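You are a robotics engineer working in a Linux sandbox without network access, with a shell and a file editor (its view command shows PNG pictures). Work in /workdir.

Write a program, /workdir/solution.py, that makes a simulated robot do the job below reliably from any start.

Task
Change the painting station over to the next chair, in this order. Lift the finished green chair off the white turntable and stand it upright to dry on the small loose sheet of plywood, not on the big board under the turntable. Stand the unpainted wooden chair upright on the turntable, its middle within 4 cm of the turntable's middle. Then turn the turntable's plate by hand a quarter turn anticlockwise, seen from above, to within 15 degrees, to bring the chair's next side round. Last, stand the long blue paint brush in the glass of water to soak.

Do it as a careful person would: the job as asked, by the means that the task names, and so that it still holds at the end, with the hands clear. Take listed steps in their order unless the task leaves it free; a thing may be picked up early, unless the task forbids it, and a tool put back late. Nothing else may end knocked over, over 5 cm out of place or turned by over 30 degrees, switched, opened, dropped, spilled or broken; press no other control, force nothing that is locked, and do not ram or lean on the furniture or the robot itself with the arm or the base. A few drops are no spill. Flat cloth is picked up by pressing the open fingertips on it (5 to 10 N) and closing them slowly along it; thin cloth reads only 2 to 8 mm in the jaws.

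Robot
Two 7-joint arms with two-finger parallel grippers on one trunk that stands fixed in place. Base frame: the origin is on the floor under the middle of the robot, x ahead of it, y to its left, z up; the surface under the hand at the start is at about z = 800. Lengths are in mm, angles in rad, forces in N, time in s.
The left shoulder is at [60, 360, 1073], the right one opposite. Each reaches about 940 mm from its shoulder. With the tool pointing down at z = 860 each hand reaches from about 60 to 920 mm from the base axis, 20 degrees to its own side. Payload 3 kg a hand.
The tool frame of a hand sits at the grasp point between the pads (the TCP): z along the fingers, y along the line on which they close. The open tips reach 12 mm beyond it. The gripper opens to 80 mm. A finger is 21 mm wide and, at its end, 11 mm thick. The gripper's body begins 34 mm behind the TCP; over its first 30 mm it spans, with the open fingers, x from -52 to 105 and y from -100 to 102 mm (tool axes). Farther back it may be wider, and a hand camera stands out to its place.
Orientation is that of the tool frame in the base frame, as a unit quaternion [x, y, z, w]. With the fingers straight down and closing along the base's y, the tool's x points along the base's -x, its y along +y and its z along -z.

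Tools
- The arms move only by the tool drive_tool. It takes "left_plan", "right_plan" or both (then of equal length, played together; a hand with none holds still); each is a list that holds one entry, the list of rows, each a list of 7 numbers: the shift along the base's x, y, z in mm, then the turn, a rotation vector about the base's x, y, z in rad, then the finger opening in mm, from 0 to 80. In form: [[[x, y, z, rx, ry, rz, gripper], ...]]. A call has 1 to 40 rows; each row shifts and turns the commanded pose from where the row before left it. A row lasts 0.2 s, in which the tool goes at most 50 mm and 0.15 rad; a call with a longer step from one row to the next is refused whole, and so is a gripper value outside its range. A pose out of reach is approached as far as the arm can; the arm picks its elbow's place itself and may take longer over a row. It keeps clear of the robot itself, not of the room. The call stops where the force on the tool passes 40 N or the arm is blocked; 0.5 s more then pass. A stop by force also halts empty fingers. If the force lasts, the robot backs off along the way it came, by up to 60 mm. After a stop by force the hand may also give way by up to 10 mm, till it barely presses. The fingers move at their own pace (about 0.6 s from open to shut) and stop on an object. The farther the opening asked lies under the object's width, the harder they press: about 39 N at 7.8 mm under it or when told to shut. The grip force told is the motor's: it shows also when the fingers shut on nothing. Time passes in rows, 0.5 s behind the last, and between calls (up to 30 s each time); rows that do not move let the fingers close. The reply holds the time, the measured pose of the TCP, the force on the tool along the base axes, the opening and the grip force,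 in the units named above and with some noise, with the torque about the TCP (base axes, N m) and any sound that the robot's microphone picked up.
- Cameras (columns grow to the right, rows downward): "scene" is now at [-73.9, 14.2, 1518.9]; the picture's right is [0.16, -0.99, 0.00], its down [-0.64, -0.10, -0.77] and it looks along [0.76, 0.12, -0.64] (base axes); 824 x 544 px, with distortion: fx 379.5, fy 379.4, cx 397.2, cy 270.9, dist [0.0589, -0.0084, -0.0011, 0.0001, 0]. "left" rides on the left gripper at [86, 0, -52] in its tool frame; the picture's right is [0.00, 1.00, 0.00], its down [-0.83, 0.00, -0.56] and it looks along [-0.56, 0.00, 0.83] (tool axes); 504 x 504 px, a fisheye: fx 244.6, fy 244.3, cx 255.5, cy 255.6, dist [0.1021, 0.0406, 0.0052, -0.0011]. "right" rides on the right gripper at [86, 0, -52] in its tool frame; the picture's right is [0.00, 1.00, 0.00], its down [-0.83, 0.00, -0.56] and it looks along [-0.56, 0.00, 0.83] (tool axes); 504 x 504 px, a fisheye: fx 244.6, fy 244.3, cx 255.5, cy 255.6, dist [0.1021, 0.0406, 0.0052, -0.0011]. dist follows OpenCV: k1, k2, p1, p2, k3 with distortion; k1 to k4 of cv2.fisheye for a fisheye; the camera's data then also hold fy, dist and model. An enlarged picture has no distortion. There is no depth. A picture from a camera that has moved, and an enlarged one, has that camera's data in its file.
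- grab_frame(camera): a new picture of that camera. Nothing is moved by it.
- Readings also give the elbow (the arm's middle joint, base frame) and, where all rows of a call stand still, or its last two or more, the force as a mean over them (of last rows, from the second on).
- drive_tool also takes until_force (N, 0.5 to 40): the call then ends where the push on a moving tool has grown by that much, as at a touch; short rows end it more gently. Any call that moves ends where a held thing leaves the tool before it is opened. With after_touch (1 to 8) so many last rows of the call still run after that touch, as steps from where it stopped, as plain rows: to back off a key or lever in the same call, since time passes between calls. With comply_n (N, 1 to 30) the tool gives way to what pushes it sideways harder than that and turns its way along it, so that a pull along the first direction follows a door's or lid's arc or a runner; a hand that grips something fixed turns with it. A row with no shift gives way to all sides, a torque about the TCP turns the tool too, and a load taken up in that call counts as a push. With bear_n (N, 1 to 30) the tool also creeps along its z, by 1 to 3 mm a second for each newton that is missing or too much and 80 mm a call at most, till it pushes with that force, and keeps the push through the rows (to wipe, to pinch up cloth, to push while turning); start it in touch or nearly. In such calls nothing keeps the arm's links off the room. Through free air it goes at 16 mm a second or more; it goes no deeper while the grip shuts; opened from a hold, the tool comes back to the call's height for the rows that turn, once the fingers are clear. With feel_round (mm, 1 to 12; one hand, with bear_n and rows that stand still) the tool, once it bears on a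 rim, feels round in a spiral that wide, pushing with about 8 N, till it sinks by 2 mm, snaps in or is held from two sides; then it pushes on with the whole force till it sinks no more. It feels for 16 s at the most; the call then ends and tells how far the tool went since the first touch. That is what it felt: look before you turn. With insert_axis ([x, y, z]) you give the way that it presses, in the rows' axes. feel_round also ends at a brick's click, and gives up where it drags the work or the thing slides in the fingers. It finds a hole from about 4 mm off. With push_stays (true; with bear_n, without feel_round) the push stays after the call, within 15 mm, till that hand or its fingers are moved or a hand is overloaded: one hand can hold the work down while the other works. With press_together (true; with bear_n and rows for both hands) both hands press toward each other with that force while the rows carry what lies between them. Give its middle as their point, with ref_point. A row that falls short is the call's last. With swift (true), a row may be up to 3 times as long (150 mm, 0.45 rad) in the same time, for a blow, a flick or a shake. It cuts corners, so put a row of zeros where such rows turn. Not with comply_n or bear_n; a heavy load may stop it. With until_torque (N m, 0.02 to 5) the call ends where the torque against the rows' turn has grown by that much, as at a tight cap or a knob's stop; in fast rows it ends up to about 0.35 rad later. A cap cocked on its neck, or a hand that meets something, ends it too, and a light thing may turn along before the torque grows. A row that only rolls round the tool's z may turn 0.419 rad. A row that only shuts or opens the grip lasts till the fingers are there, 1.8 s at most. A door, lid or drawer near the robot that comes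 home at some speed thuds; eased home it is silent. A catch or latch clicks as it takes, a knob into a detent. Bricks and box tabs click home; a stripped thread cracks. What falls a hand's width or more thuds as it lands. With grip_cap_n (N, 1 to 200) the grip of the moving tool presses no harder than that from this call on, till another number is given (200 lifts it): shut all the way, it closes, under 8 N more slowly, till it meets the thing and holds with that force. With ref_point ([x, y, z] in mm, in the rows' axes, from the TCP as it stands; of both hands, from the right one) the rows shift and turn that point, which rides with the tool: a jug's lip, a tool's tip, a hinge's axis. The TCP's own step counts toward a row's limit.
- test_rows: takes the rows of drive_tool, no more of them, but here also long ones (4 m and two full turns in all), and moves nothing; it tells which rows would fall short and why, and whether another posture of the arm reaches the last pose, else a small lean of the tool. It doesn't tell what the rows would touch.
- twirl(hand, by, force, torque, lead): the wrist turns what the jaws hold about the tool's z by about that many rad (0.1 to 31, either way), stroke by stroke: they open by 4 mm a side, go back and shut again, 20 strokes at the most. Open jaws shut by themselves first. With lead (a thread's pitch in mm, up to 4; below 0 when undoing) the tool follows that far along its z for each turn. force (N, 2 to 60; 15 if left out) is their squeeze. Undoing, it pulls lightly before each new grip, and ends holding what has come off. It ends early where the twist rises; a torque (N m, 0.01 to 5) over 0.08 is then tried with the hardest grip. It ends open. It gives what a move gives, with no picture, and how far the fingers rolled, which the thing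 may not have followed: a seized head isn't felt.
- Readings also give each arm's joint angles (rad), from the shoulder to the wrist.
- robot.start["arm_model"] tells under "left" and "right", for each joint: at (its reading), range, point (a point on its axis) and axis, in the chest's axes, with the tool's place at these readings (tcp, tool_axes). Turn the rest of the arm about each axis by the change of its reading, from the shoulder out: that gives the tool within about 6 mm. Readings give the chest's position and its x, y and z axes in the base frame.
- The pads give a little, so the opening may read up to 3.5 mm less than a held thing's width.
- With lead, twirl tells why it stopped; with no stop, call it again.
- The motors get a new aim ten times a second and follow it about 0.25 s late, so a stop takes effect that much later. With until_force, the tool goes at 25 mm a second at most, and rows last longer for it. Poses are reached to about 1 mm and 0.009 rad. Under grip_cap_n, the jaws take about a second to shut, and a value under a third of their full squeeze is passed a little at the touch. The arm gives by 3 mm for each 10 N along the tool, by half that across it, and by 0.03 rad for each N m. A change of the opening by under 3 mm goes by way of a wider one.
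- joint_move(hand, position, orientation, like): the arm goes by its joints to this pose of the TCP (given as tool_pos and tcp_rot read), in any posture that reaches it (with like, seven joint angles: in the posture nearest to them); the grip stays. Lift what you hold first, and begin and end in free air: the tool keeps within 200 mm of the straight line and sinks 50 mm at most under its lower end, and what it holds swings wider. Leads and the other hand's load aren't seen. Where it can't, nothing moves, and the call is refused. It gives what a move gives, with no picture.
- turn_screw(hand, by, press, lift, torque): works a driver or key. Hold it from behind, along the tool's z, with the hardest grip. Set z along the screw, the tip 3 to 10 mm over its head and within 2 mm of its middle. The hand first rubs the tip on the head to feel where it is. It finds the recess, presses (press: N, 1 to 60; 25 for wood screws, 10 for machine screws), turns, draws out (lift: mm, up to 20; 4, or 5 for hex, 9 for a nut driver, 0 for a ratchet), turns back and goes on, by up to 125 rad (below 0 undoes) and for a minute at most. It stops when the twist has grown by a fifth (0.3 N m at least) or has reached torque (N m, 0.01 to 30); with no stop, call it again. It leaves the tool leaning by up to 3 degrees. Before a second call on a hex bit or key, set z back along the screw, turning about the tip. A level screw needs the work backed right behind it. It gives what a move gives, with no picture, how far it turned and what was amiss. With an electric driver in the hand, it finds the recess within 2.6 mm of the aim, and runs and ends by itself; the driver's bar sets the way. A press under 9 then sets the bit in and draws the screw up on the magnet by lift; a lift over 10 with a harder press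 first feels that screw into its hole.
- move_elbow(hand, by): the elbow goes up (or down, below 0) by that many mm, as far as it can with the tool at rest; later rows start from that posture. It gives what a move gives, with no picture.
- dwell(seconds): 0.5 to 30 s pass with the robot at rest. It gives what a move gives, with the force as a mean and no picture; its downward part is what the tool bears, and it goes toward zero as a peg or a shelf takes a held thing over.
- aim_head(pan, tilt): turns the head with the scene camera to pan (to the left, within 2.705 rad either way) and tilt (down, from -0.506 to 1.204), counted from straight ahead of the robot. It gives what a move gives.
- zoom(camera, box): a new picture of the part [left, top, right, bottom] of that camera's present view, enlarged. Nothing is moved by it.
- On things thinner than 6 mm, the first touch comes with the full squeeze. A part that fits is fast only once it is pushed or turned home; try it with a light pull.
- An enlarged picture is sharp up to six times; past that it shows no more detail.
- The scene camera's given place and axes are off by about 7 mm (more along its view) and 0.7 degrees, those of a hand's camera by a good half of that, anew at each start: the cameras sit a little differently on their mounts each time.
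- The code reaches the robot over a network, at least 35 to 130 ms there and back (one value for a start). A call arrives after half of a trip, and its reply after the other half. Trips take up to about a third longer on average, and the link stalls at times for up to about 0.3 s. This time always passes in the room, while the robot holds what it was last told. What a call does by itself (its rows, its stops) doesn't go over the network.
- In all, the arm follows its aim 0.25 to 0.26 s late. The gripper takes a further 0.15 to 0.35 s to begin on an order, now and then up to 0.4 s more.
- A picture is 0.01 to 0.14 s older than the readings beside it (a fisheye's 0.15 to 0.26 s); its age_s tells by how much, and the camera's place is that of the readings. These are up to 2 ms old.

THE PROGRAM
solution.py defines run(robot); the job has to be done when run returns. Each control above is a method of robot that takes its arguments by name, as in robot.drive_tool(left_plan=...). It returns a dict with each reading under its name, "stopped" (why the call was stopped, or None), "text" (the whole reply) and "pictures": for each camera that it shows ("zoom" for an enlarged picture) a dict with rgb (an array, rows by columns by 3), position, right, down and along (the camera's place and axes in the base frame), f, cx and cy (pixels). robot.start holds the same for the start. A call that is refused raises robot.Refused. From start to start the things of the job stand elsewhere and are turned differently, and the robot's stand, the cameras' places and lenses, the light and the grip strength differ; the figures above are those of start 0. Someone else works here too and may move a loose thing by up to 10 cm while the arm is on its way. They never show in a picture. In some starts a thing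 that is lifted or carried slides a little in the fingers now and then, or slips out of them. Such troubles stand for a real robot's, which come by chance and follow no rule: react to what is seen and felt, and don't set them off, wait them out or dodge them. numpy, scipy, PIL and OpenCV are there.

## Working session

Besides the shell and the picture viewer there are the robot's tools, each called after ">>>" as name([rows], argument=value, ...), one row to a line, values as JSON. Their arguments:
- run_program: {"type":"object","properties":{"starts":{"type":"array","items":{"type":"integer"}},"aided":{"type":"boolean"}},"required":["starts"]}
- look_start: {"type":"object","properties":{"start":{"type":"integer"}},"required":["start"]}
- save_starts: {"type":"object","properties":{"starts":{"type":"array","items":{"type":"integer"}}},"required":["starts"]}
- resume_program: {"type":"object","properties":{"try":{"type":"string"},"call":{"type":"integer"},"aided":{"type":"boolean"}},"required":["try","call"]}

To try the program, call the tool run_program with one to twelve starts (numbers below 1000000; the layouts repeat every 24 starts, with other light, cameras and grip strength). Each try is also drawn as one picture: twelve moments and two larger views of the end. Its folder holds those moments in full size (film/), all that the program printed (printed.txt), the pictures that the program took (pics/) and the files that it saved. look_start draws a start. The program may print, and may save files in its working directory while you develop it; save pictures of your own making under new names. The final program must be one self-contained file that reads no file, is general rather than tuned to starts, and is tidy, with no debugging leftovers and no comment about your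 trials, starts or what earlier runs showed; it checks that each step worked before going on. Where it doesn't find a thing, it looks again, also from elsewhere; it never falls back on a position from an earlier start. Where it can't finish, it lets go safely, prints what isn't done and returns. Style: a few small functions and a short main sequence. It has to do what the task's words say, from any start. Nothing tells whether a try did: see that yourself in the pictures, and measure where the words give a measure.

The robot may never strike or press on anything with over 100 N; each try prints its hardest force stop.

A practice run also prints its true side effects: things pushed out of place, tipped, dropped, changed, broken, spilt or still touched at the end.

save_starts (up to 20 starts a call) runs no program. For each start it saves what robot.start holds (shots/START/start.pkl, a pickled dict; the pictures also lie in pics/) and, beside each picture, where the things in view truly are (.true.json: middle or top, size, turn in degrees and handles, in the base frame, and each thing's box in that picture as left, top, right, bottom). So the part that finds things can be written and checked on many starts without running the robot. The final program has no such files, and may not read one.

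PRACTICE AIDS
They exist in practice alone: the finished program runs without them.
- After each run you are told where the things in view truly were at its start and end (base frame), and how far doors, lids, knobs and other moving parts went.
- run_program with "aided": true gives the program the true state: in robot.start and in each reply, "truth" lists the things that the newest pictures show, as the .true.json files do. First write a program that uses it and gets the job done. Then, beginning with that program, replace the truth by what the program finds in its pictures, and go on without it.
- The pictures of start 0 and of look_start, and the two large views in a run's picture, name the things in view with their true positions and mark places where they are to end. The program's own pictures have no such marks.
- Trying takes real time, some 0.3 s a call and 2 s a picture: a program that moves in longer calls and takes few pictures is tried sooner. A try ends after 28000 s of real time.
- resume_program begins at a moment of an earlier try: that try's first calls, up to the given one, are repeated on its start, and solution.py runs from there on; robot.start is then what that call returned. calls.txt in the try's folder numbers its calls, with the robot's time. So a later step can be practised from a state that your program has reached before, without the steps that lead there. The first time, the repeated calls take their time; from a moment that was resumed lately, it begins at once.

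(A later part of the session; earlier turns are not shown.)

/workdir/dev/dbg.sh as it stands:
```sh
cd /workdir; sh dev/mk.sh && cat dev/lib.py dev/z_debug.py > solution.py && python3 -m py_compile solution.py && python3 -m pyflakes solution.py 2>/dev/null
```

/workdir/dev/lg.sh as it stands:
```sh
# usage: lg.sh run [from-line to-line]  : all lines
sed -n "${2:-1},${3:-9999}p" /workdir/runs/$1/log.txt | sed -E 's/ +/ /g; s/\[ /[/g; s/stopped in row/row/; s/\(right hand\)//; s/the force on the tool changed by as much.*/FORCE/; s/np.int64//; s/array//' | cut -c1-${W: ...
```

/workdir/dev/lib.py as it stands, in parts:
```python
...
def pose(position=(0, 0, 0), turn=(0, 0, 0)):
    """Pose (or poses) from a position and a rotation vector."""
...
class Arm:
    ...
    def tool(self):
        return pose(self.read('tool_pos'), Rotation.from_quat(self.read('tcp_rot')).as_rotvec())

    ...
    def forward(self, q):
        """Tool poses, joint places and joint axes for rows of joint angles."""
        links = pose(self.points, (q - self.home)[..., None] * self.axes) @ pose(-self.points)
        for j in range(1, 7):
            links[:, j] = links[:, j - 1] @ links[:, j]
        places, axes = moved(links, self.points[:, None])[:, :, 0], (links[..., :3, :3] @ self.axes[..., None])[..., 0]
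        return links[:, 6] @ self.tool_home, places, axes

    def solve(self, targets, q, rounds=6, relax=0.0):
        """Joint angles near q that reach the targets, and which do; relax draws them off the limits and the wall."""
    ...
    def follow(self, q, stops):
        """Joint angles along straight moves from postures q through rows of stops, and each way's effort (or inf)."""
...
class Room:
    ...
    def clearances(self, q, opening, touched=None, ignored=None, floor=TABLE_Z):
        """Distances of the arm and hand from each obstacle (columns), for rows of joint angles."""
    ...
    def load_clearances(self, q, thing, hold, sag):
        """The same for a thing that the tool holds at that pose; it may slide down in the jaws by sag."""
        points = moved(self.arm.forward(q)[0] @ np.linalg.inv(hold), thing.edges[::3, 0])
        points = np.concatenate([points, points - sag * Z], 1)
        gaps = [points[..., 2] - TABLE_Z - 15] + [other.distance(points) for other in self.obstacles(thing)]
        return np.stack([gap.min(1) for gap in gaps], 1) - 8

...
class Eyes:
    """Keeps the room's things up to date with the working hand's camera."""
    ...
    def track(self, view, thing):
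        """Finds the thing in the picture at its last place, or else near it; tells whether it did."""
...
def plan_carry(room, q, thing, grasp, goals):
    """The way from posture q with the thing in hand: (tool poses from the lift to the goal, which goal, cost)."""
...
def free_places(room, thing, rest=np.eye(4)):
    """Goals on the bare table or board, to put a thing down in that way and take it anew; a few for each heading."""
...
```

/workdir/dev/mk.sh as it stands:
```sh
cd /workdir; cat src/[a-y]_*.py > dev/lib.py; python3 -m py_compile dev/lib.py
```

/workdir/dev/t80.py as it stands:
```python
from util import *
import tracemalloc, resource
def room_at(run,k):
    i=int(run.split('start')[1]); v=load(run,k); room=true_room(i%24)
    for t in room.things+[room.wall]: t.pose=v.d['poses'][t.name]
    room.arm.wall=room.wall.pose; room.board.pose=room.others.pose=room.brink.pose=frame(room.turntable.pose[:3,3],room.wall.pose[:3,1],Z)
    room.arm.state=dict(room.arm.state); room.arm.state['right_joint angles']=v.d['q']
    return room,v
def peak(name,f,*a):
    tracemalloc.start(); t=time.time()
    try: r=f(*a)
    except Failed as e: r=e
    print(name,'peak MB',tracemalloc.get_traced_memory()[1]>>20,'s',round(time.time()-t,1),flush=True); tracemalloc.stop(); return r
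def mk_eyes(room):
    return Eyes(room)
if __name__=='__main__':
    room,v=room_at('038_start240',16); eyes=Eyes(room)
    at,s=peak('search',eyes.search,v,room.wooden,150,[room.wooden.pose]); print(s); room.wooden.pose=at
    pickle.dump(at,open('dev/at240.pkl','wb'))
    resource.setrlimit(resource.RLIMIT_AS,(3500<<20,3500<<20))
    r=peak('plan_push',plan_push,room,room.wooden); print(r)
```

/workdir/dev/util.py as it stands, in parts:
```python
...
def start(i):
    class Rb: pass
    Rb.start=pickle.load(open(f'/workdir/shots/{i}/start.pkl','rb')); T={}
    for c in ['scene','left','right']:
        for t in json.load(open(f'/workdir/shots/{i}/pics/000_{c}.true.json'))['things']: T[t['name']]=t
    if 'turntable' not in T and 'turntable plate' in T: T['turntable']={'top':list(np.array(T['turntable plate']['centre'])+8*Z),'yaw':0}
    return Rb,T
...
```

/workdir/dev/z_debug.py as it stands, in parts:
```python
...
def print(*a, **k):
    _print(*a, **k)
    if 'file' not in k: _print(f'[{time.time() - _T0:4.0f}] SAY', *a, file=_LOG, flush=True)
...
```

View /workdir/runs/040_start262/film.png

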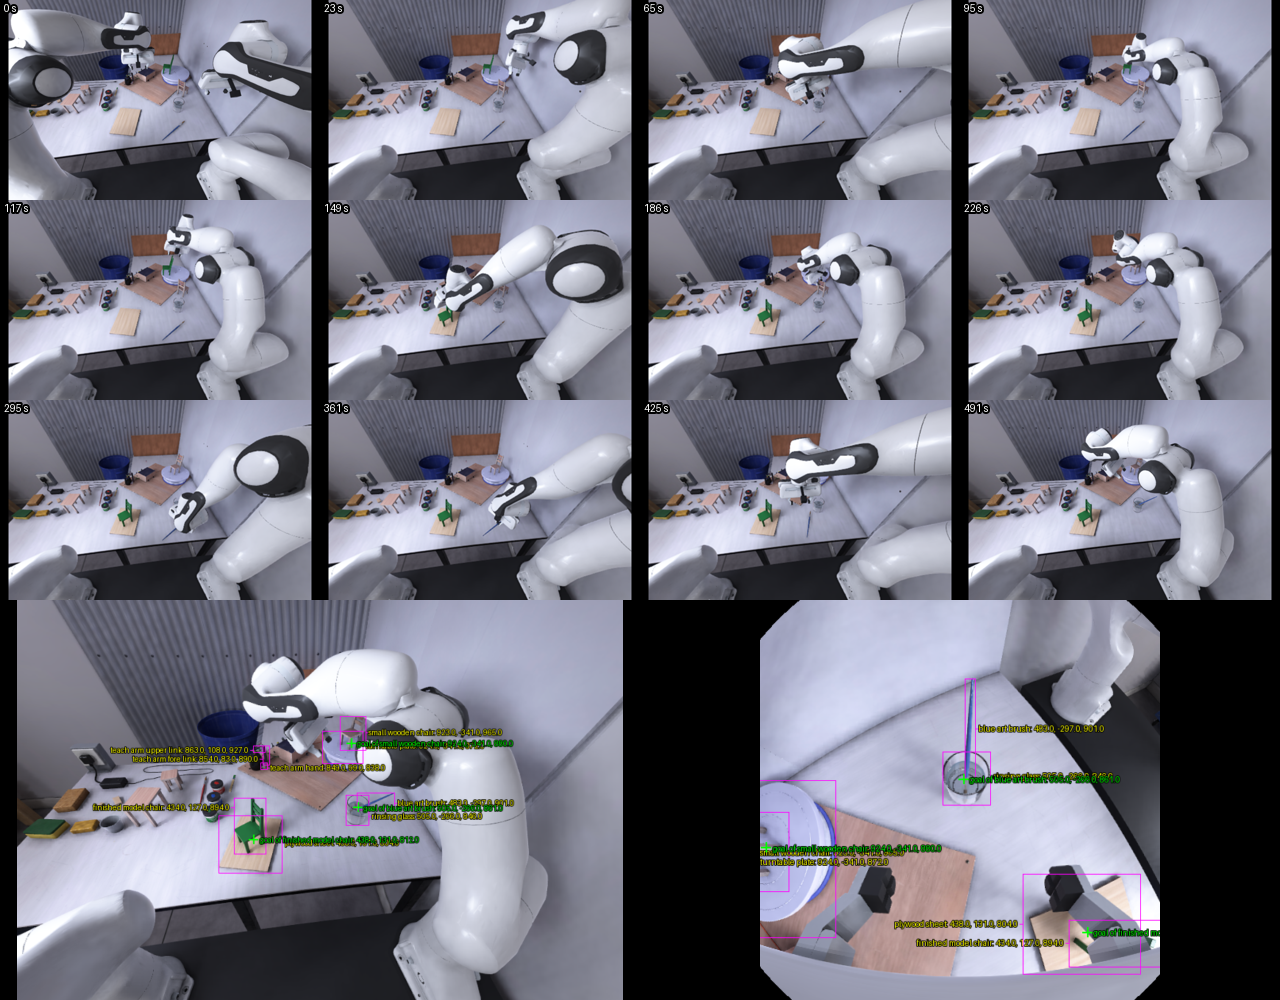

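View /workdir/runs/040_start260/film.png

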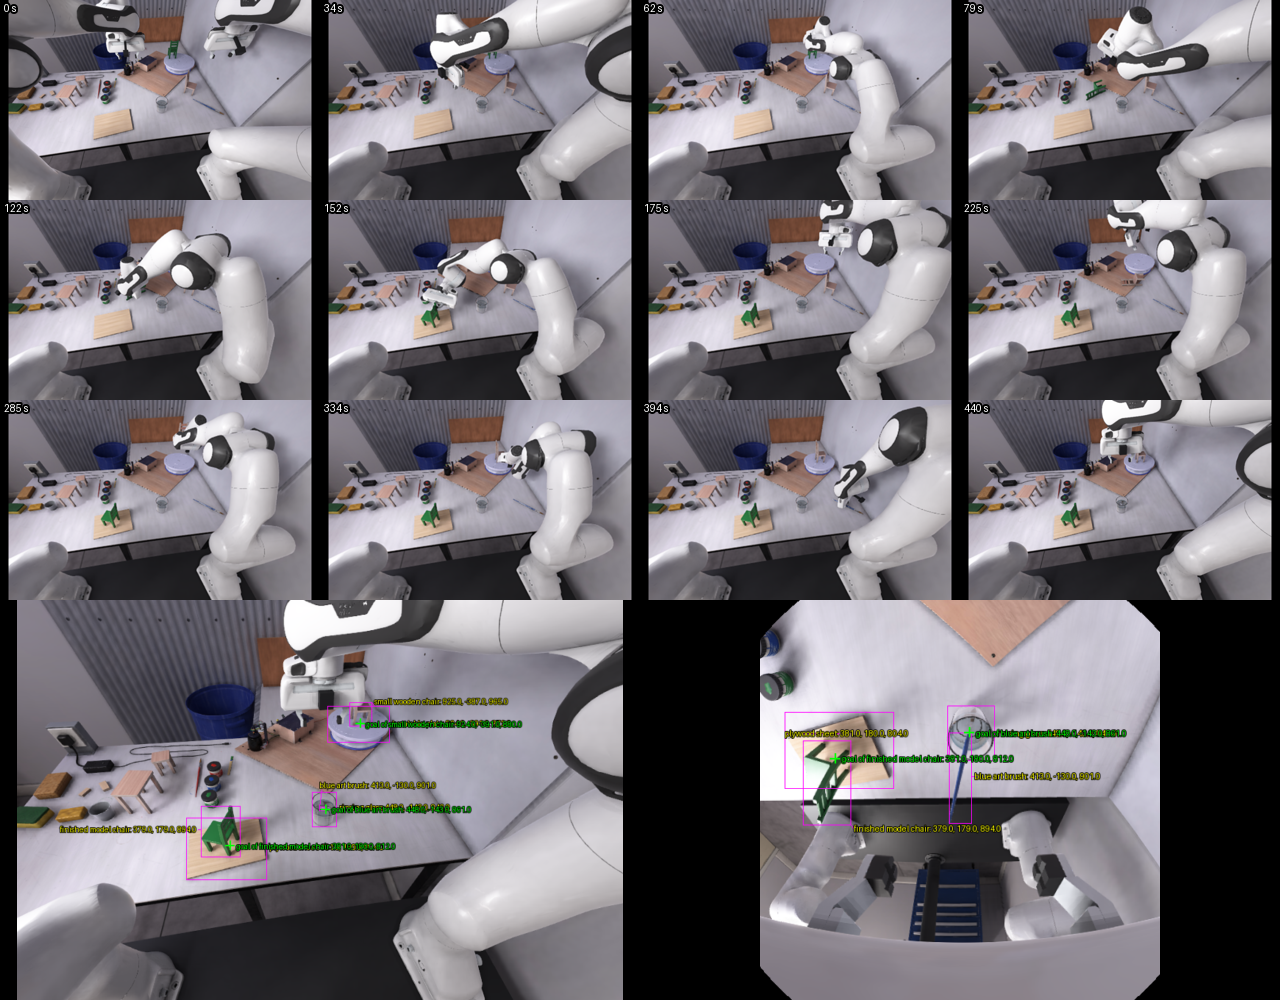

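```bash
cd /workdir; cp solution.py final_040.py; cp -r src src_v9; for r in 037_start232 037_start238 038_start242; do echo == $r; W=190 sh dev/lg.sh $r | grep -B22 -A12 "SAY Trying again: there is no way to set" | grep -v "joint" | cut -c1-130 | head -36; done
```

```text
== 037_start232
[888] #154 VIEW 32 q [0.17, 0.19, -0.07, 1.91, -1.0, 0.54, -1.75]
[889] search wooden chair 150 0.93 [921.5 -392.4 965. ] yaw -59.6 tilt 0.0
[889] SAY Done: turn the plate a quarter turn
[892] PLAN brush to glass ((0), 6, ([-37., 0., 9.]), 'z', [0.0, 0.0, -1.0])
[899] #159 VIEW 33 q [-0.24, -0.75, -0.04, 2.71, -0.03, 1.18, -2.7]
[899] track plywood sheet True 0.83 [432.7 13.9 800. ] yaw -42.1 tilt 0.0
[899] track glass True 1.24 [491.6 -346.9 800. ] yaw 0.0 tilt 0.0
[900] track green chair True 0.75 [436.8 7.8 894. ] yaw 16.2 tilt 0.0
[900] track brush True 0.98 [339.3 -426. 803.6] yaw 139.3 tilt 0.0
[902] #160 drive r t 449.8 [368.6 -449.8 883. ] F [-0.4 -0.5 0. ] w 33.6 
[904] #162 VIEW 34 q [-0.22, -0.28, -0.07, 2.97, -0.04, 0.45, -2.68]
[905] track brush True 0.97 [336.6 -425.5 803.6] yaw 139.3 tilt 0.0
[907] #163 drive r t 455.4 [363.8 -449.7 821. ] F [-0.9 -0.4 -0.9] w 33.6 {'until_force': 3} 
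[909] #164 drive r t 459.2 [364.6 -450.1 812. ] F [-0.2 -0.4 0.2] w 33.6 {'until_force': 2.2} row 16 : FORCE
[910] #165 drive r t 459.9 [364.7 -450.4 813.1] F [-0.9 0.2 -0.3] w 33.6 
[911] #166 drive r t 462.3 [364.6 -450.4 813. ] F [-1.2 -0.1 0.5] w 5.8 
[911] pick ok
[912] put RAISED Failed('there is no way to set the brush down')
[912] SAY Trying again: there is no way to set the brush down
[913] put RAISED Failed('there is no way to set the brush down')
[915] #167 drive r t 464.8 [364.6 -450.5 813. ] F [-0.1 -0.3 0.1] w 5.8 {'until_force': 2.5} row 2 : FORCE
[916] #168 drive r t 466.9 [364.6 -450.4 812.9] F [1.1 0.6 -0.4] w 33.4 
[917] #169 drive r t 468.9 [363.9 -449.9 883.3] F [-0.1 -0.5 0.4] w 33.4 
[918] #170 drive r t 470.8 [364.6 -448.7 1081.6] F [0.8 -0.4 0.1] w 33.4 
[919] #171 drive r t 473.4 [364.6 -448.6 1081.6] F [0.3 -0.1 -0.5] w 80.2 
[922] #174 VIEW 35 q [0.01, -0.54, -0.15, 2.52, -0.1, 1.29, -3.22]
[923] search brush 150 0.97 [338.6 -428.9 803.6] yaw 139.6 tilt 0.0
[924] track glass True 1.25 [491.5 -346.5 800. ] yaw 0.0 tilt 0.0
[927] PLAN brush to glass ((0), 6, ([-37., 0., 9.]), 'z', [0.0, 0.0, -1.0])
[932] #177 VIEW 36 q [-0.22, -0.74, -0.06, 2.71, -0.04, 1.18, -2.69]
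[932] track plywood sheet True 0.78 [432. 14.4 800. ] yaw -42.2 tilt 0.0
[933] track glass True 1.24 [491.2 -346.7 800. ] yaw 0.0 tilt 0.0
[933] track green chair True 0.76 [436.4 7.7 894. ] yaw 16.2 tilt 0.0
[933] track brush True 0.98 [337.4 -428.2 803.6] yaw 139.2 tilt 0.0
[935] #178 drive r t 487.6 [364.2 -451.9 881.3] F [0.3 -0.3 -0.5] w 34.4 
[937] #180 VIEW 37 q [-0.21, -0.29, -0.1, 2.98, -0.06, 0.44, -2.68]
== 037_start238
[424] drag_plate ok
[426] #86 drive r t 206.0 [793. -367.7 1086.2] F [-0.7 -0.1 -0.7] w 79.8 
[432] #89 VIEW 18 q [0.24, 0.28, -0.06, 1.77, -0.95, 0.61, -1.76]
[439] search wooden chair 150 0.88 [925.4 -339.2 965. ] yaw 28.5 tilt 0.0
[439] SAY Done: turn the plate a quarter turn
[505] PLAN brush to board ((55), 6, ([28. , 0. , 11.3]), 'z', [-0.14, 0.22, -0.97])
[528] #93 VIEW 19 q [0.38, -0.72, -0.08, 2.69, 0.21, 1.25, -1.91]
[529] track plywood sheet True 0.74 [444.6 138.8 800. ] yaw -14.0 tilt 0.0
[529] track green chair True 0.92 [445.3 128.7 894. ] yaw 31.5 tilt 0.0
[530] track brush True 0.89 [323.9 -192.8 803.6] yaw -56.4 tilt 0.0
[533] #94 drive r t 247.4 [351.3 -231.2 882.2] F [-0.9 0. 0.2] w 34.2 
[536] #96 VIEW 20 q [0.5, -0.26, -0.16, 2.92, 0.41, 0.58, -2.16]
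[538] track brush True 0.81 [320.7 -189.8 803.6] yaw -56.9 tilt 0.0
[544] #97 drive r t 253.4 [334.3 -212.3 823.3] F [0.6 0.9 0.3] w 34.2 {'until_force': 3} 
[548] #98 drive r t 257.6 [337. -212. 814.4] F [0. -0.1 0.3] w 34.2 {'until_force': 2.2} row 18 : FORCE
[549] #99 drive r t 258.4 [336.1 -211.9 814.5] F [-0.4 0.4 0.4] w 34.2 
[551] #100 drive r t 260.6 [336.1 -212. 814.5] F [0.6 -0.9 0.5] w 7.7 
[551] pick ok
[557] put RAISED Failed('there is no way to set the brush down')
[557] SAY Trying again: there is no way to set the brush down
[563] #101 drive r t 266.1 [335.7 -212.9 875.9] F [0. 0. 0.9] w 7.7 
[568] #102 drive r t 269.4 [381.2 -90.1 874. ] F [-0.2 0.9 -0.6] w 7.7 
[572] #104 VIEW 21 q [0.69, 0.09, -0.03, 2.52, 0.23, 0.77, -2.67]
[574] #105 drive r t 271.7 [380.2 -89.3 874.2] F [0.5 0.7 0. ] w 7.7 
[576] #106 drive r t 273.9 [382.5 -91.6 844.7] F [0.8 -0.2 -0.3] w 7.7 {'until_force': 3} 
[583] #107 drive r t 280.0 [382.4 -90.8 814.2] F [0.3 0.2 -0.1] w 7.7 {'until_force': 2.2} row 28 : FORCE
[586] #109 VIEW 22 q [0.67, 0.25, -0.0, 2.51, 0.28, 0.61, -2.73]
[589] #110 drive r t 283.7 [382.4 -90.8 814.2] F [0.3 -0.4 -0.4] w 33.7 
[591] #111 drive r t 285.8 [401.7 -91.7 880. ] F [0.2 -0.5 1.1] w 33.7 
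[593] #112 drive r t 287.8 [400.6 -93.8 1082. ] F [-0.2 -0.2 0. ] w 33.7 
[593] put ok
[595] #113 drive r t 290.4 [400.5 -93.7 1081.8] F [-0.1 0.2 -0.1] w 79.8 
== 038_start242
[837] #161 drive r t 453.4 [398.4 -458.7 1091.9] F [-0.5 -0.2 -0.2] w 0.2 
[839] #162 drive r t 455.8 [398.4 -458.6 1091.4] F [0.5 -0.5 -0.5] w 79.8 
[842] #165 VIEW 31 q [-0.11, -0.76, 0.14, 2.71, -0.04, 1.19, 1.57]
[843] search brush 150 0.92 [344.1 -465.2 803.6] yaw 23.7 tilt 0.0
[843] track glass True 1.00 [291.3 -330.6 800. ] yaw 0.0 tilt 0.0
[861] PLAN brush to board ((60), 6, ([60., 0., 9.]), 'z', [0.0, 0.0, -1.0])
[875] #170 VIEW 32 q [-0.23, -0.64, -0.0, 2.64, -0.0, 1.13, -0.65]
[875] track glass True 1.23 [293.6 -330.6 800. ] yaw 0.0 tilt 0.0
[875] track brush True 0.98 [349.1 -464.5 803.6] yaw 24.9 tilt 0.0
[877] #171 drive r t 488.7 [403.7 -438.2 881.9] F [0.2 0.4 0.3] w 33.9 
[879] #173 VIEW 33 q [-0.21, -0.18, -0.02, 2.87, -0.0, 0.46, -0.65]
[880] track brush True 0.96 [351.4 -461.7 803.6] yaw 25.5 tilt 0.0
[882] #174 drive r t 494.4 [404.5 -436.1 821.7] F [-0.1 -1. 0.2] w 33.9 {'until_force': 3} 
[885] #175 drive r t 498.9 [404.9 -436. 812.1] F [0.7 -0.1 -1.1] w 33.9 {'until_force': 2.2} row 20 : FORCE
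[885] #176 drive r t 499.7 [404.9 -436. 812. ] F [0.1 -0.3 0. ] w 33.9 
[887] #177 drive r t 502.1 [404.9 -436. 812.1] F [-0.2 -0.3 -0.1] w 6.4 
[887] pick ok
[889] put RAISED Failed('there is no way to set the brush down')
[889] SAY Trying again: there is no way to set the brush down
[893] #178 drive r t 506.7 [403.3 -434.8 873. ] F [0.2 -0.4 0.1] w 6.4 
[896] #179 drive r t 510.4 [482.5 -90.9 870.7] F [0.3 -1.1 0. ] w 6.4 
[899] #181 VIEW 34 q [0.23, 0.22, 0.33, 2.4, -0.13, 0.53, -0.92]
[900] #182 drive r t 512.7 [483.8 -92. 870.9] F [0.6 -0.1 -0.9] w 6.4 
[901] #183 drive r t 514.9 [483.3 -92.8 842.3] F [-1.1 -0.1 0.1] w 6.4 {'until_force': 3} 
[906] #184 drive r t 521.1 [482.9 -92.5 812.1] F [0. 0. -0.1] w 6.4 {'until_force': 2.2} row 28 : FORCE
[908] #186 VIEW 35 q [0.27, 0.37, 0.26, 2.38, -0.23, 0.42, -0.84]
[910] #187 drive r t 524.7 [482.6 -92.5 812.2] F [0.5 0.2 0.7] w 34.3 
[911] #188 drive r t 526.8 [482.9 -92.1 882.1] F [-0.2 0.4 0.6] w 34.3 
[912] #189 drive r t 528.9 [482.3 -93.2 1081. ] F [0.2 0.3 0. ] w 34.3 
[912] put ok
[913] #190 drive r t 531.5 [482.4 -93.1 1081. ] F [0.7 -0.2 0.5] w 79.6 
```

```bash
cd /workdir; cat > dev/t86.py <<'E'
from t80 import *
import lib
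def goals_of(step,room,eyes):
    got=[]; old=lib.bring; lib.bring=lambda r,e,t,g,a: got.append(g); step(room,eyes); lib.bring=old; return got[0]
if __name__=='__main__':
  for run,k,gi,tcp in (('037_start232',34,0,(364.6,-450.4,813.)),('037_start238',20,55,(336.1,-212.,814.5)),('038_start242',33,60,(404.9,-436.,812.1))):
    room,v=room_at(run,k); eyes=Eyes(room); arm=room.arm; br=room.brush
    eyes.track(v,br); g=br.grasps[gi]; tool=br.pose@g.tool; tool[:3,3]=tcp
    tr,e=arm.follow(v.d['q'],[v.d['tool'][None],tool[None]]); q=tr[0,-1]
    print(run,'q',q,'e',e,'lim',arm.low,arm.high)
    hold=g._replace(tool=np.linalg.solve(br.pose,tool)); start=arm.forward(q[None])[0][0]
    for up in (60,150):
        t2,e2=arm.follow(q,[start[None],(pose(up*Z)@start)[None]]); print('  lift',up,e2,t2[0,-1],room.load_clearances(t2[0],br,hold.tool,0).min(0),'\n   ',room.clearances(t2[0],34,br,ignored=br).min(0))
    print('  glass',plan_carry(room,q,br,hold,goals_of(soak_brush,room,eyes))[1:],'free',plan_carry(room,q,br,hold,free_places(room,br))[1:])
E
OMP_NUM_THREADS=1 python dev/t86.py
```

```text
037_start232 q [-0.21  0.02 -0.08  2.97  0.01  0.15 -2.73] e [1.07] lim [-2.8  -1.67 -2.8   0.52 -2.8  -0.52 -3.59] [2.8  1.67 2.8  2.98 2.8  3.06 2.02]
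  lift 60 [inf] [-0.21  0.02 -0.08  2.97  0.01  0.15 -2.73] [-22.97  67.62 198.59 317.19 102.5  240.72 430.12] 
    [ 66.    37.    41.    26.35 153.76 281.11  19.07 217.62 357.35 112.12 460.49]
  lift 150 [inf] [-0.21  0.02 -0.08  2.97  0.01  0.15 -2.73] [-22.97  67.62 198.59 317.19 102.5  240.72 430.12] 
    [ 66.    37.    41.    26.35 153.76 281.11  19.07 217.62 357.35 112.12 460.49]
  glass (None, inf) free (None, inf)
037_start238 q [ 0.68  0.02 -0.16  2.89  0.84  0.36 -2.44] e [0.9] lim [-2.8  -1.67 -2.8   0.52 -2.8  -0.52 -3.59] [2.8  1.67 2.8  2.98 2.8  3.06 2.02]
  lift 60 [1.] [ 0.61 -0.25 -0.19  2.95  0.44  0.52 -2.11] [-22.97 232.44 136.28 396.11  77.51 225.09 407.41] 
    [ 63.07  25.76  40.19  52.97 106.48 334.06  40.48 162.42 317.57  81.19 389.9 ]
  lift 150 [1.08] [ 0.5  -0.55 -0.13  2.91  0.25  0.85 -1.93] [-22.97 232.44 136.28 396.11  72.79 225.09 407.41] 
    [ 63.07  25.76  40.19  14.16 106.48 334.06  40.48 162.42 317.57  81.19 389.9 ]
  glass (None, inf) free (np.int64(40), np.float64(4.019971149638556))
038_start242 q [-0.2   0.09 -0.01  2.86  0.01  0.19 -0.67] e [0.61] lim [-2.8  -1.67 -2.8   0.52 -2.8  -0.52 -3.59] [2.8  1.67 2.8  2.98 2.8  3.06 2.02]
  lift 60 [0.6] [-0.2  -0.15 -0.02  2.88 -0.01  0.41 -0.66] [-22.97  57.99 211.1  322.08  89.42 349.64 380.4 ] 
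    [ 65.1   36.1   40.1   34.88 136.47 297.46   7.23 322.81 330.78 126.81 456.12]
  lift 150 [0.67] [-0.2  -0.43 -0.02  2.82 -0.01  0.75 -0.65] [-22.97  57.99 211.1  322.08  84.7  349.64 380.4 ] 
    [ 65.1   36.1   40.1   34.88 136.47 297.46   7.23 322.81 330.78 126.81 418.  ]
  glass (None, inf) free (np.int64(202), np.float64(3.407467083266992))
```

```bash
cd /workdir; sh dev/dbg.sh; df -h /workdir | tail -1
```

```text
/dev/vda        252G  4.5G   77G   6% /
```

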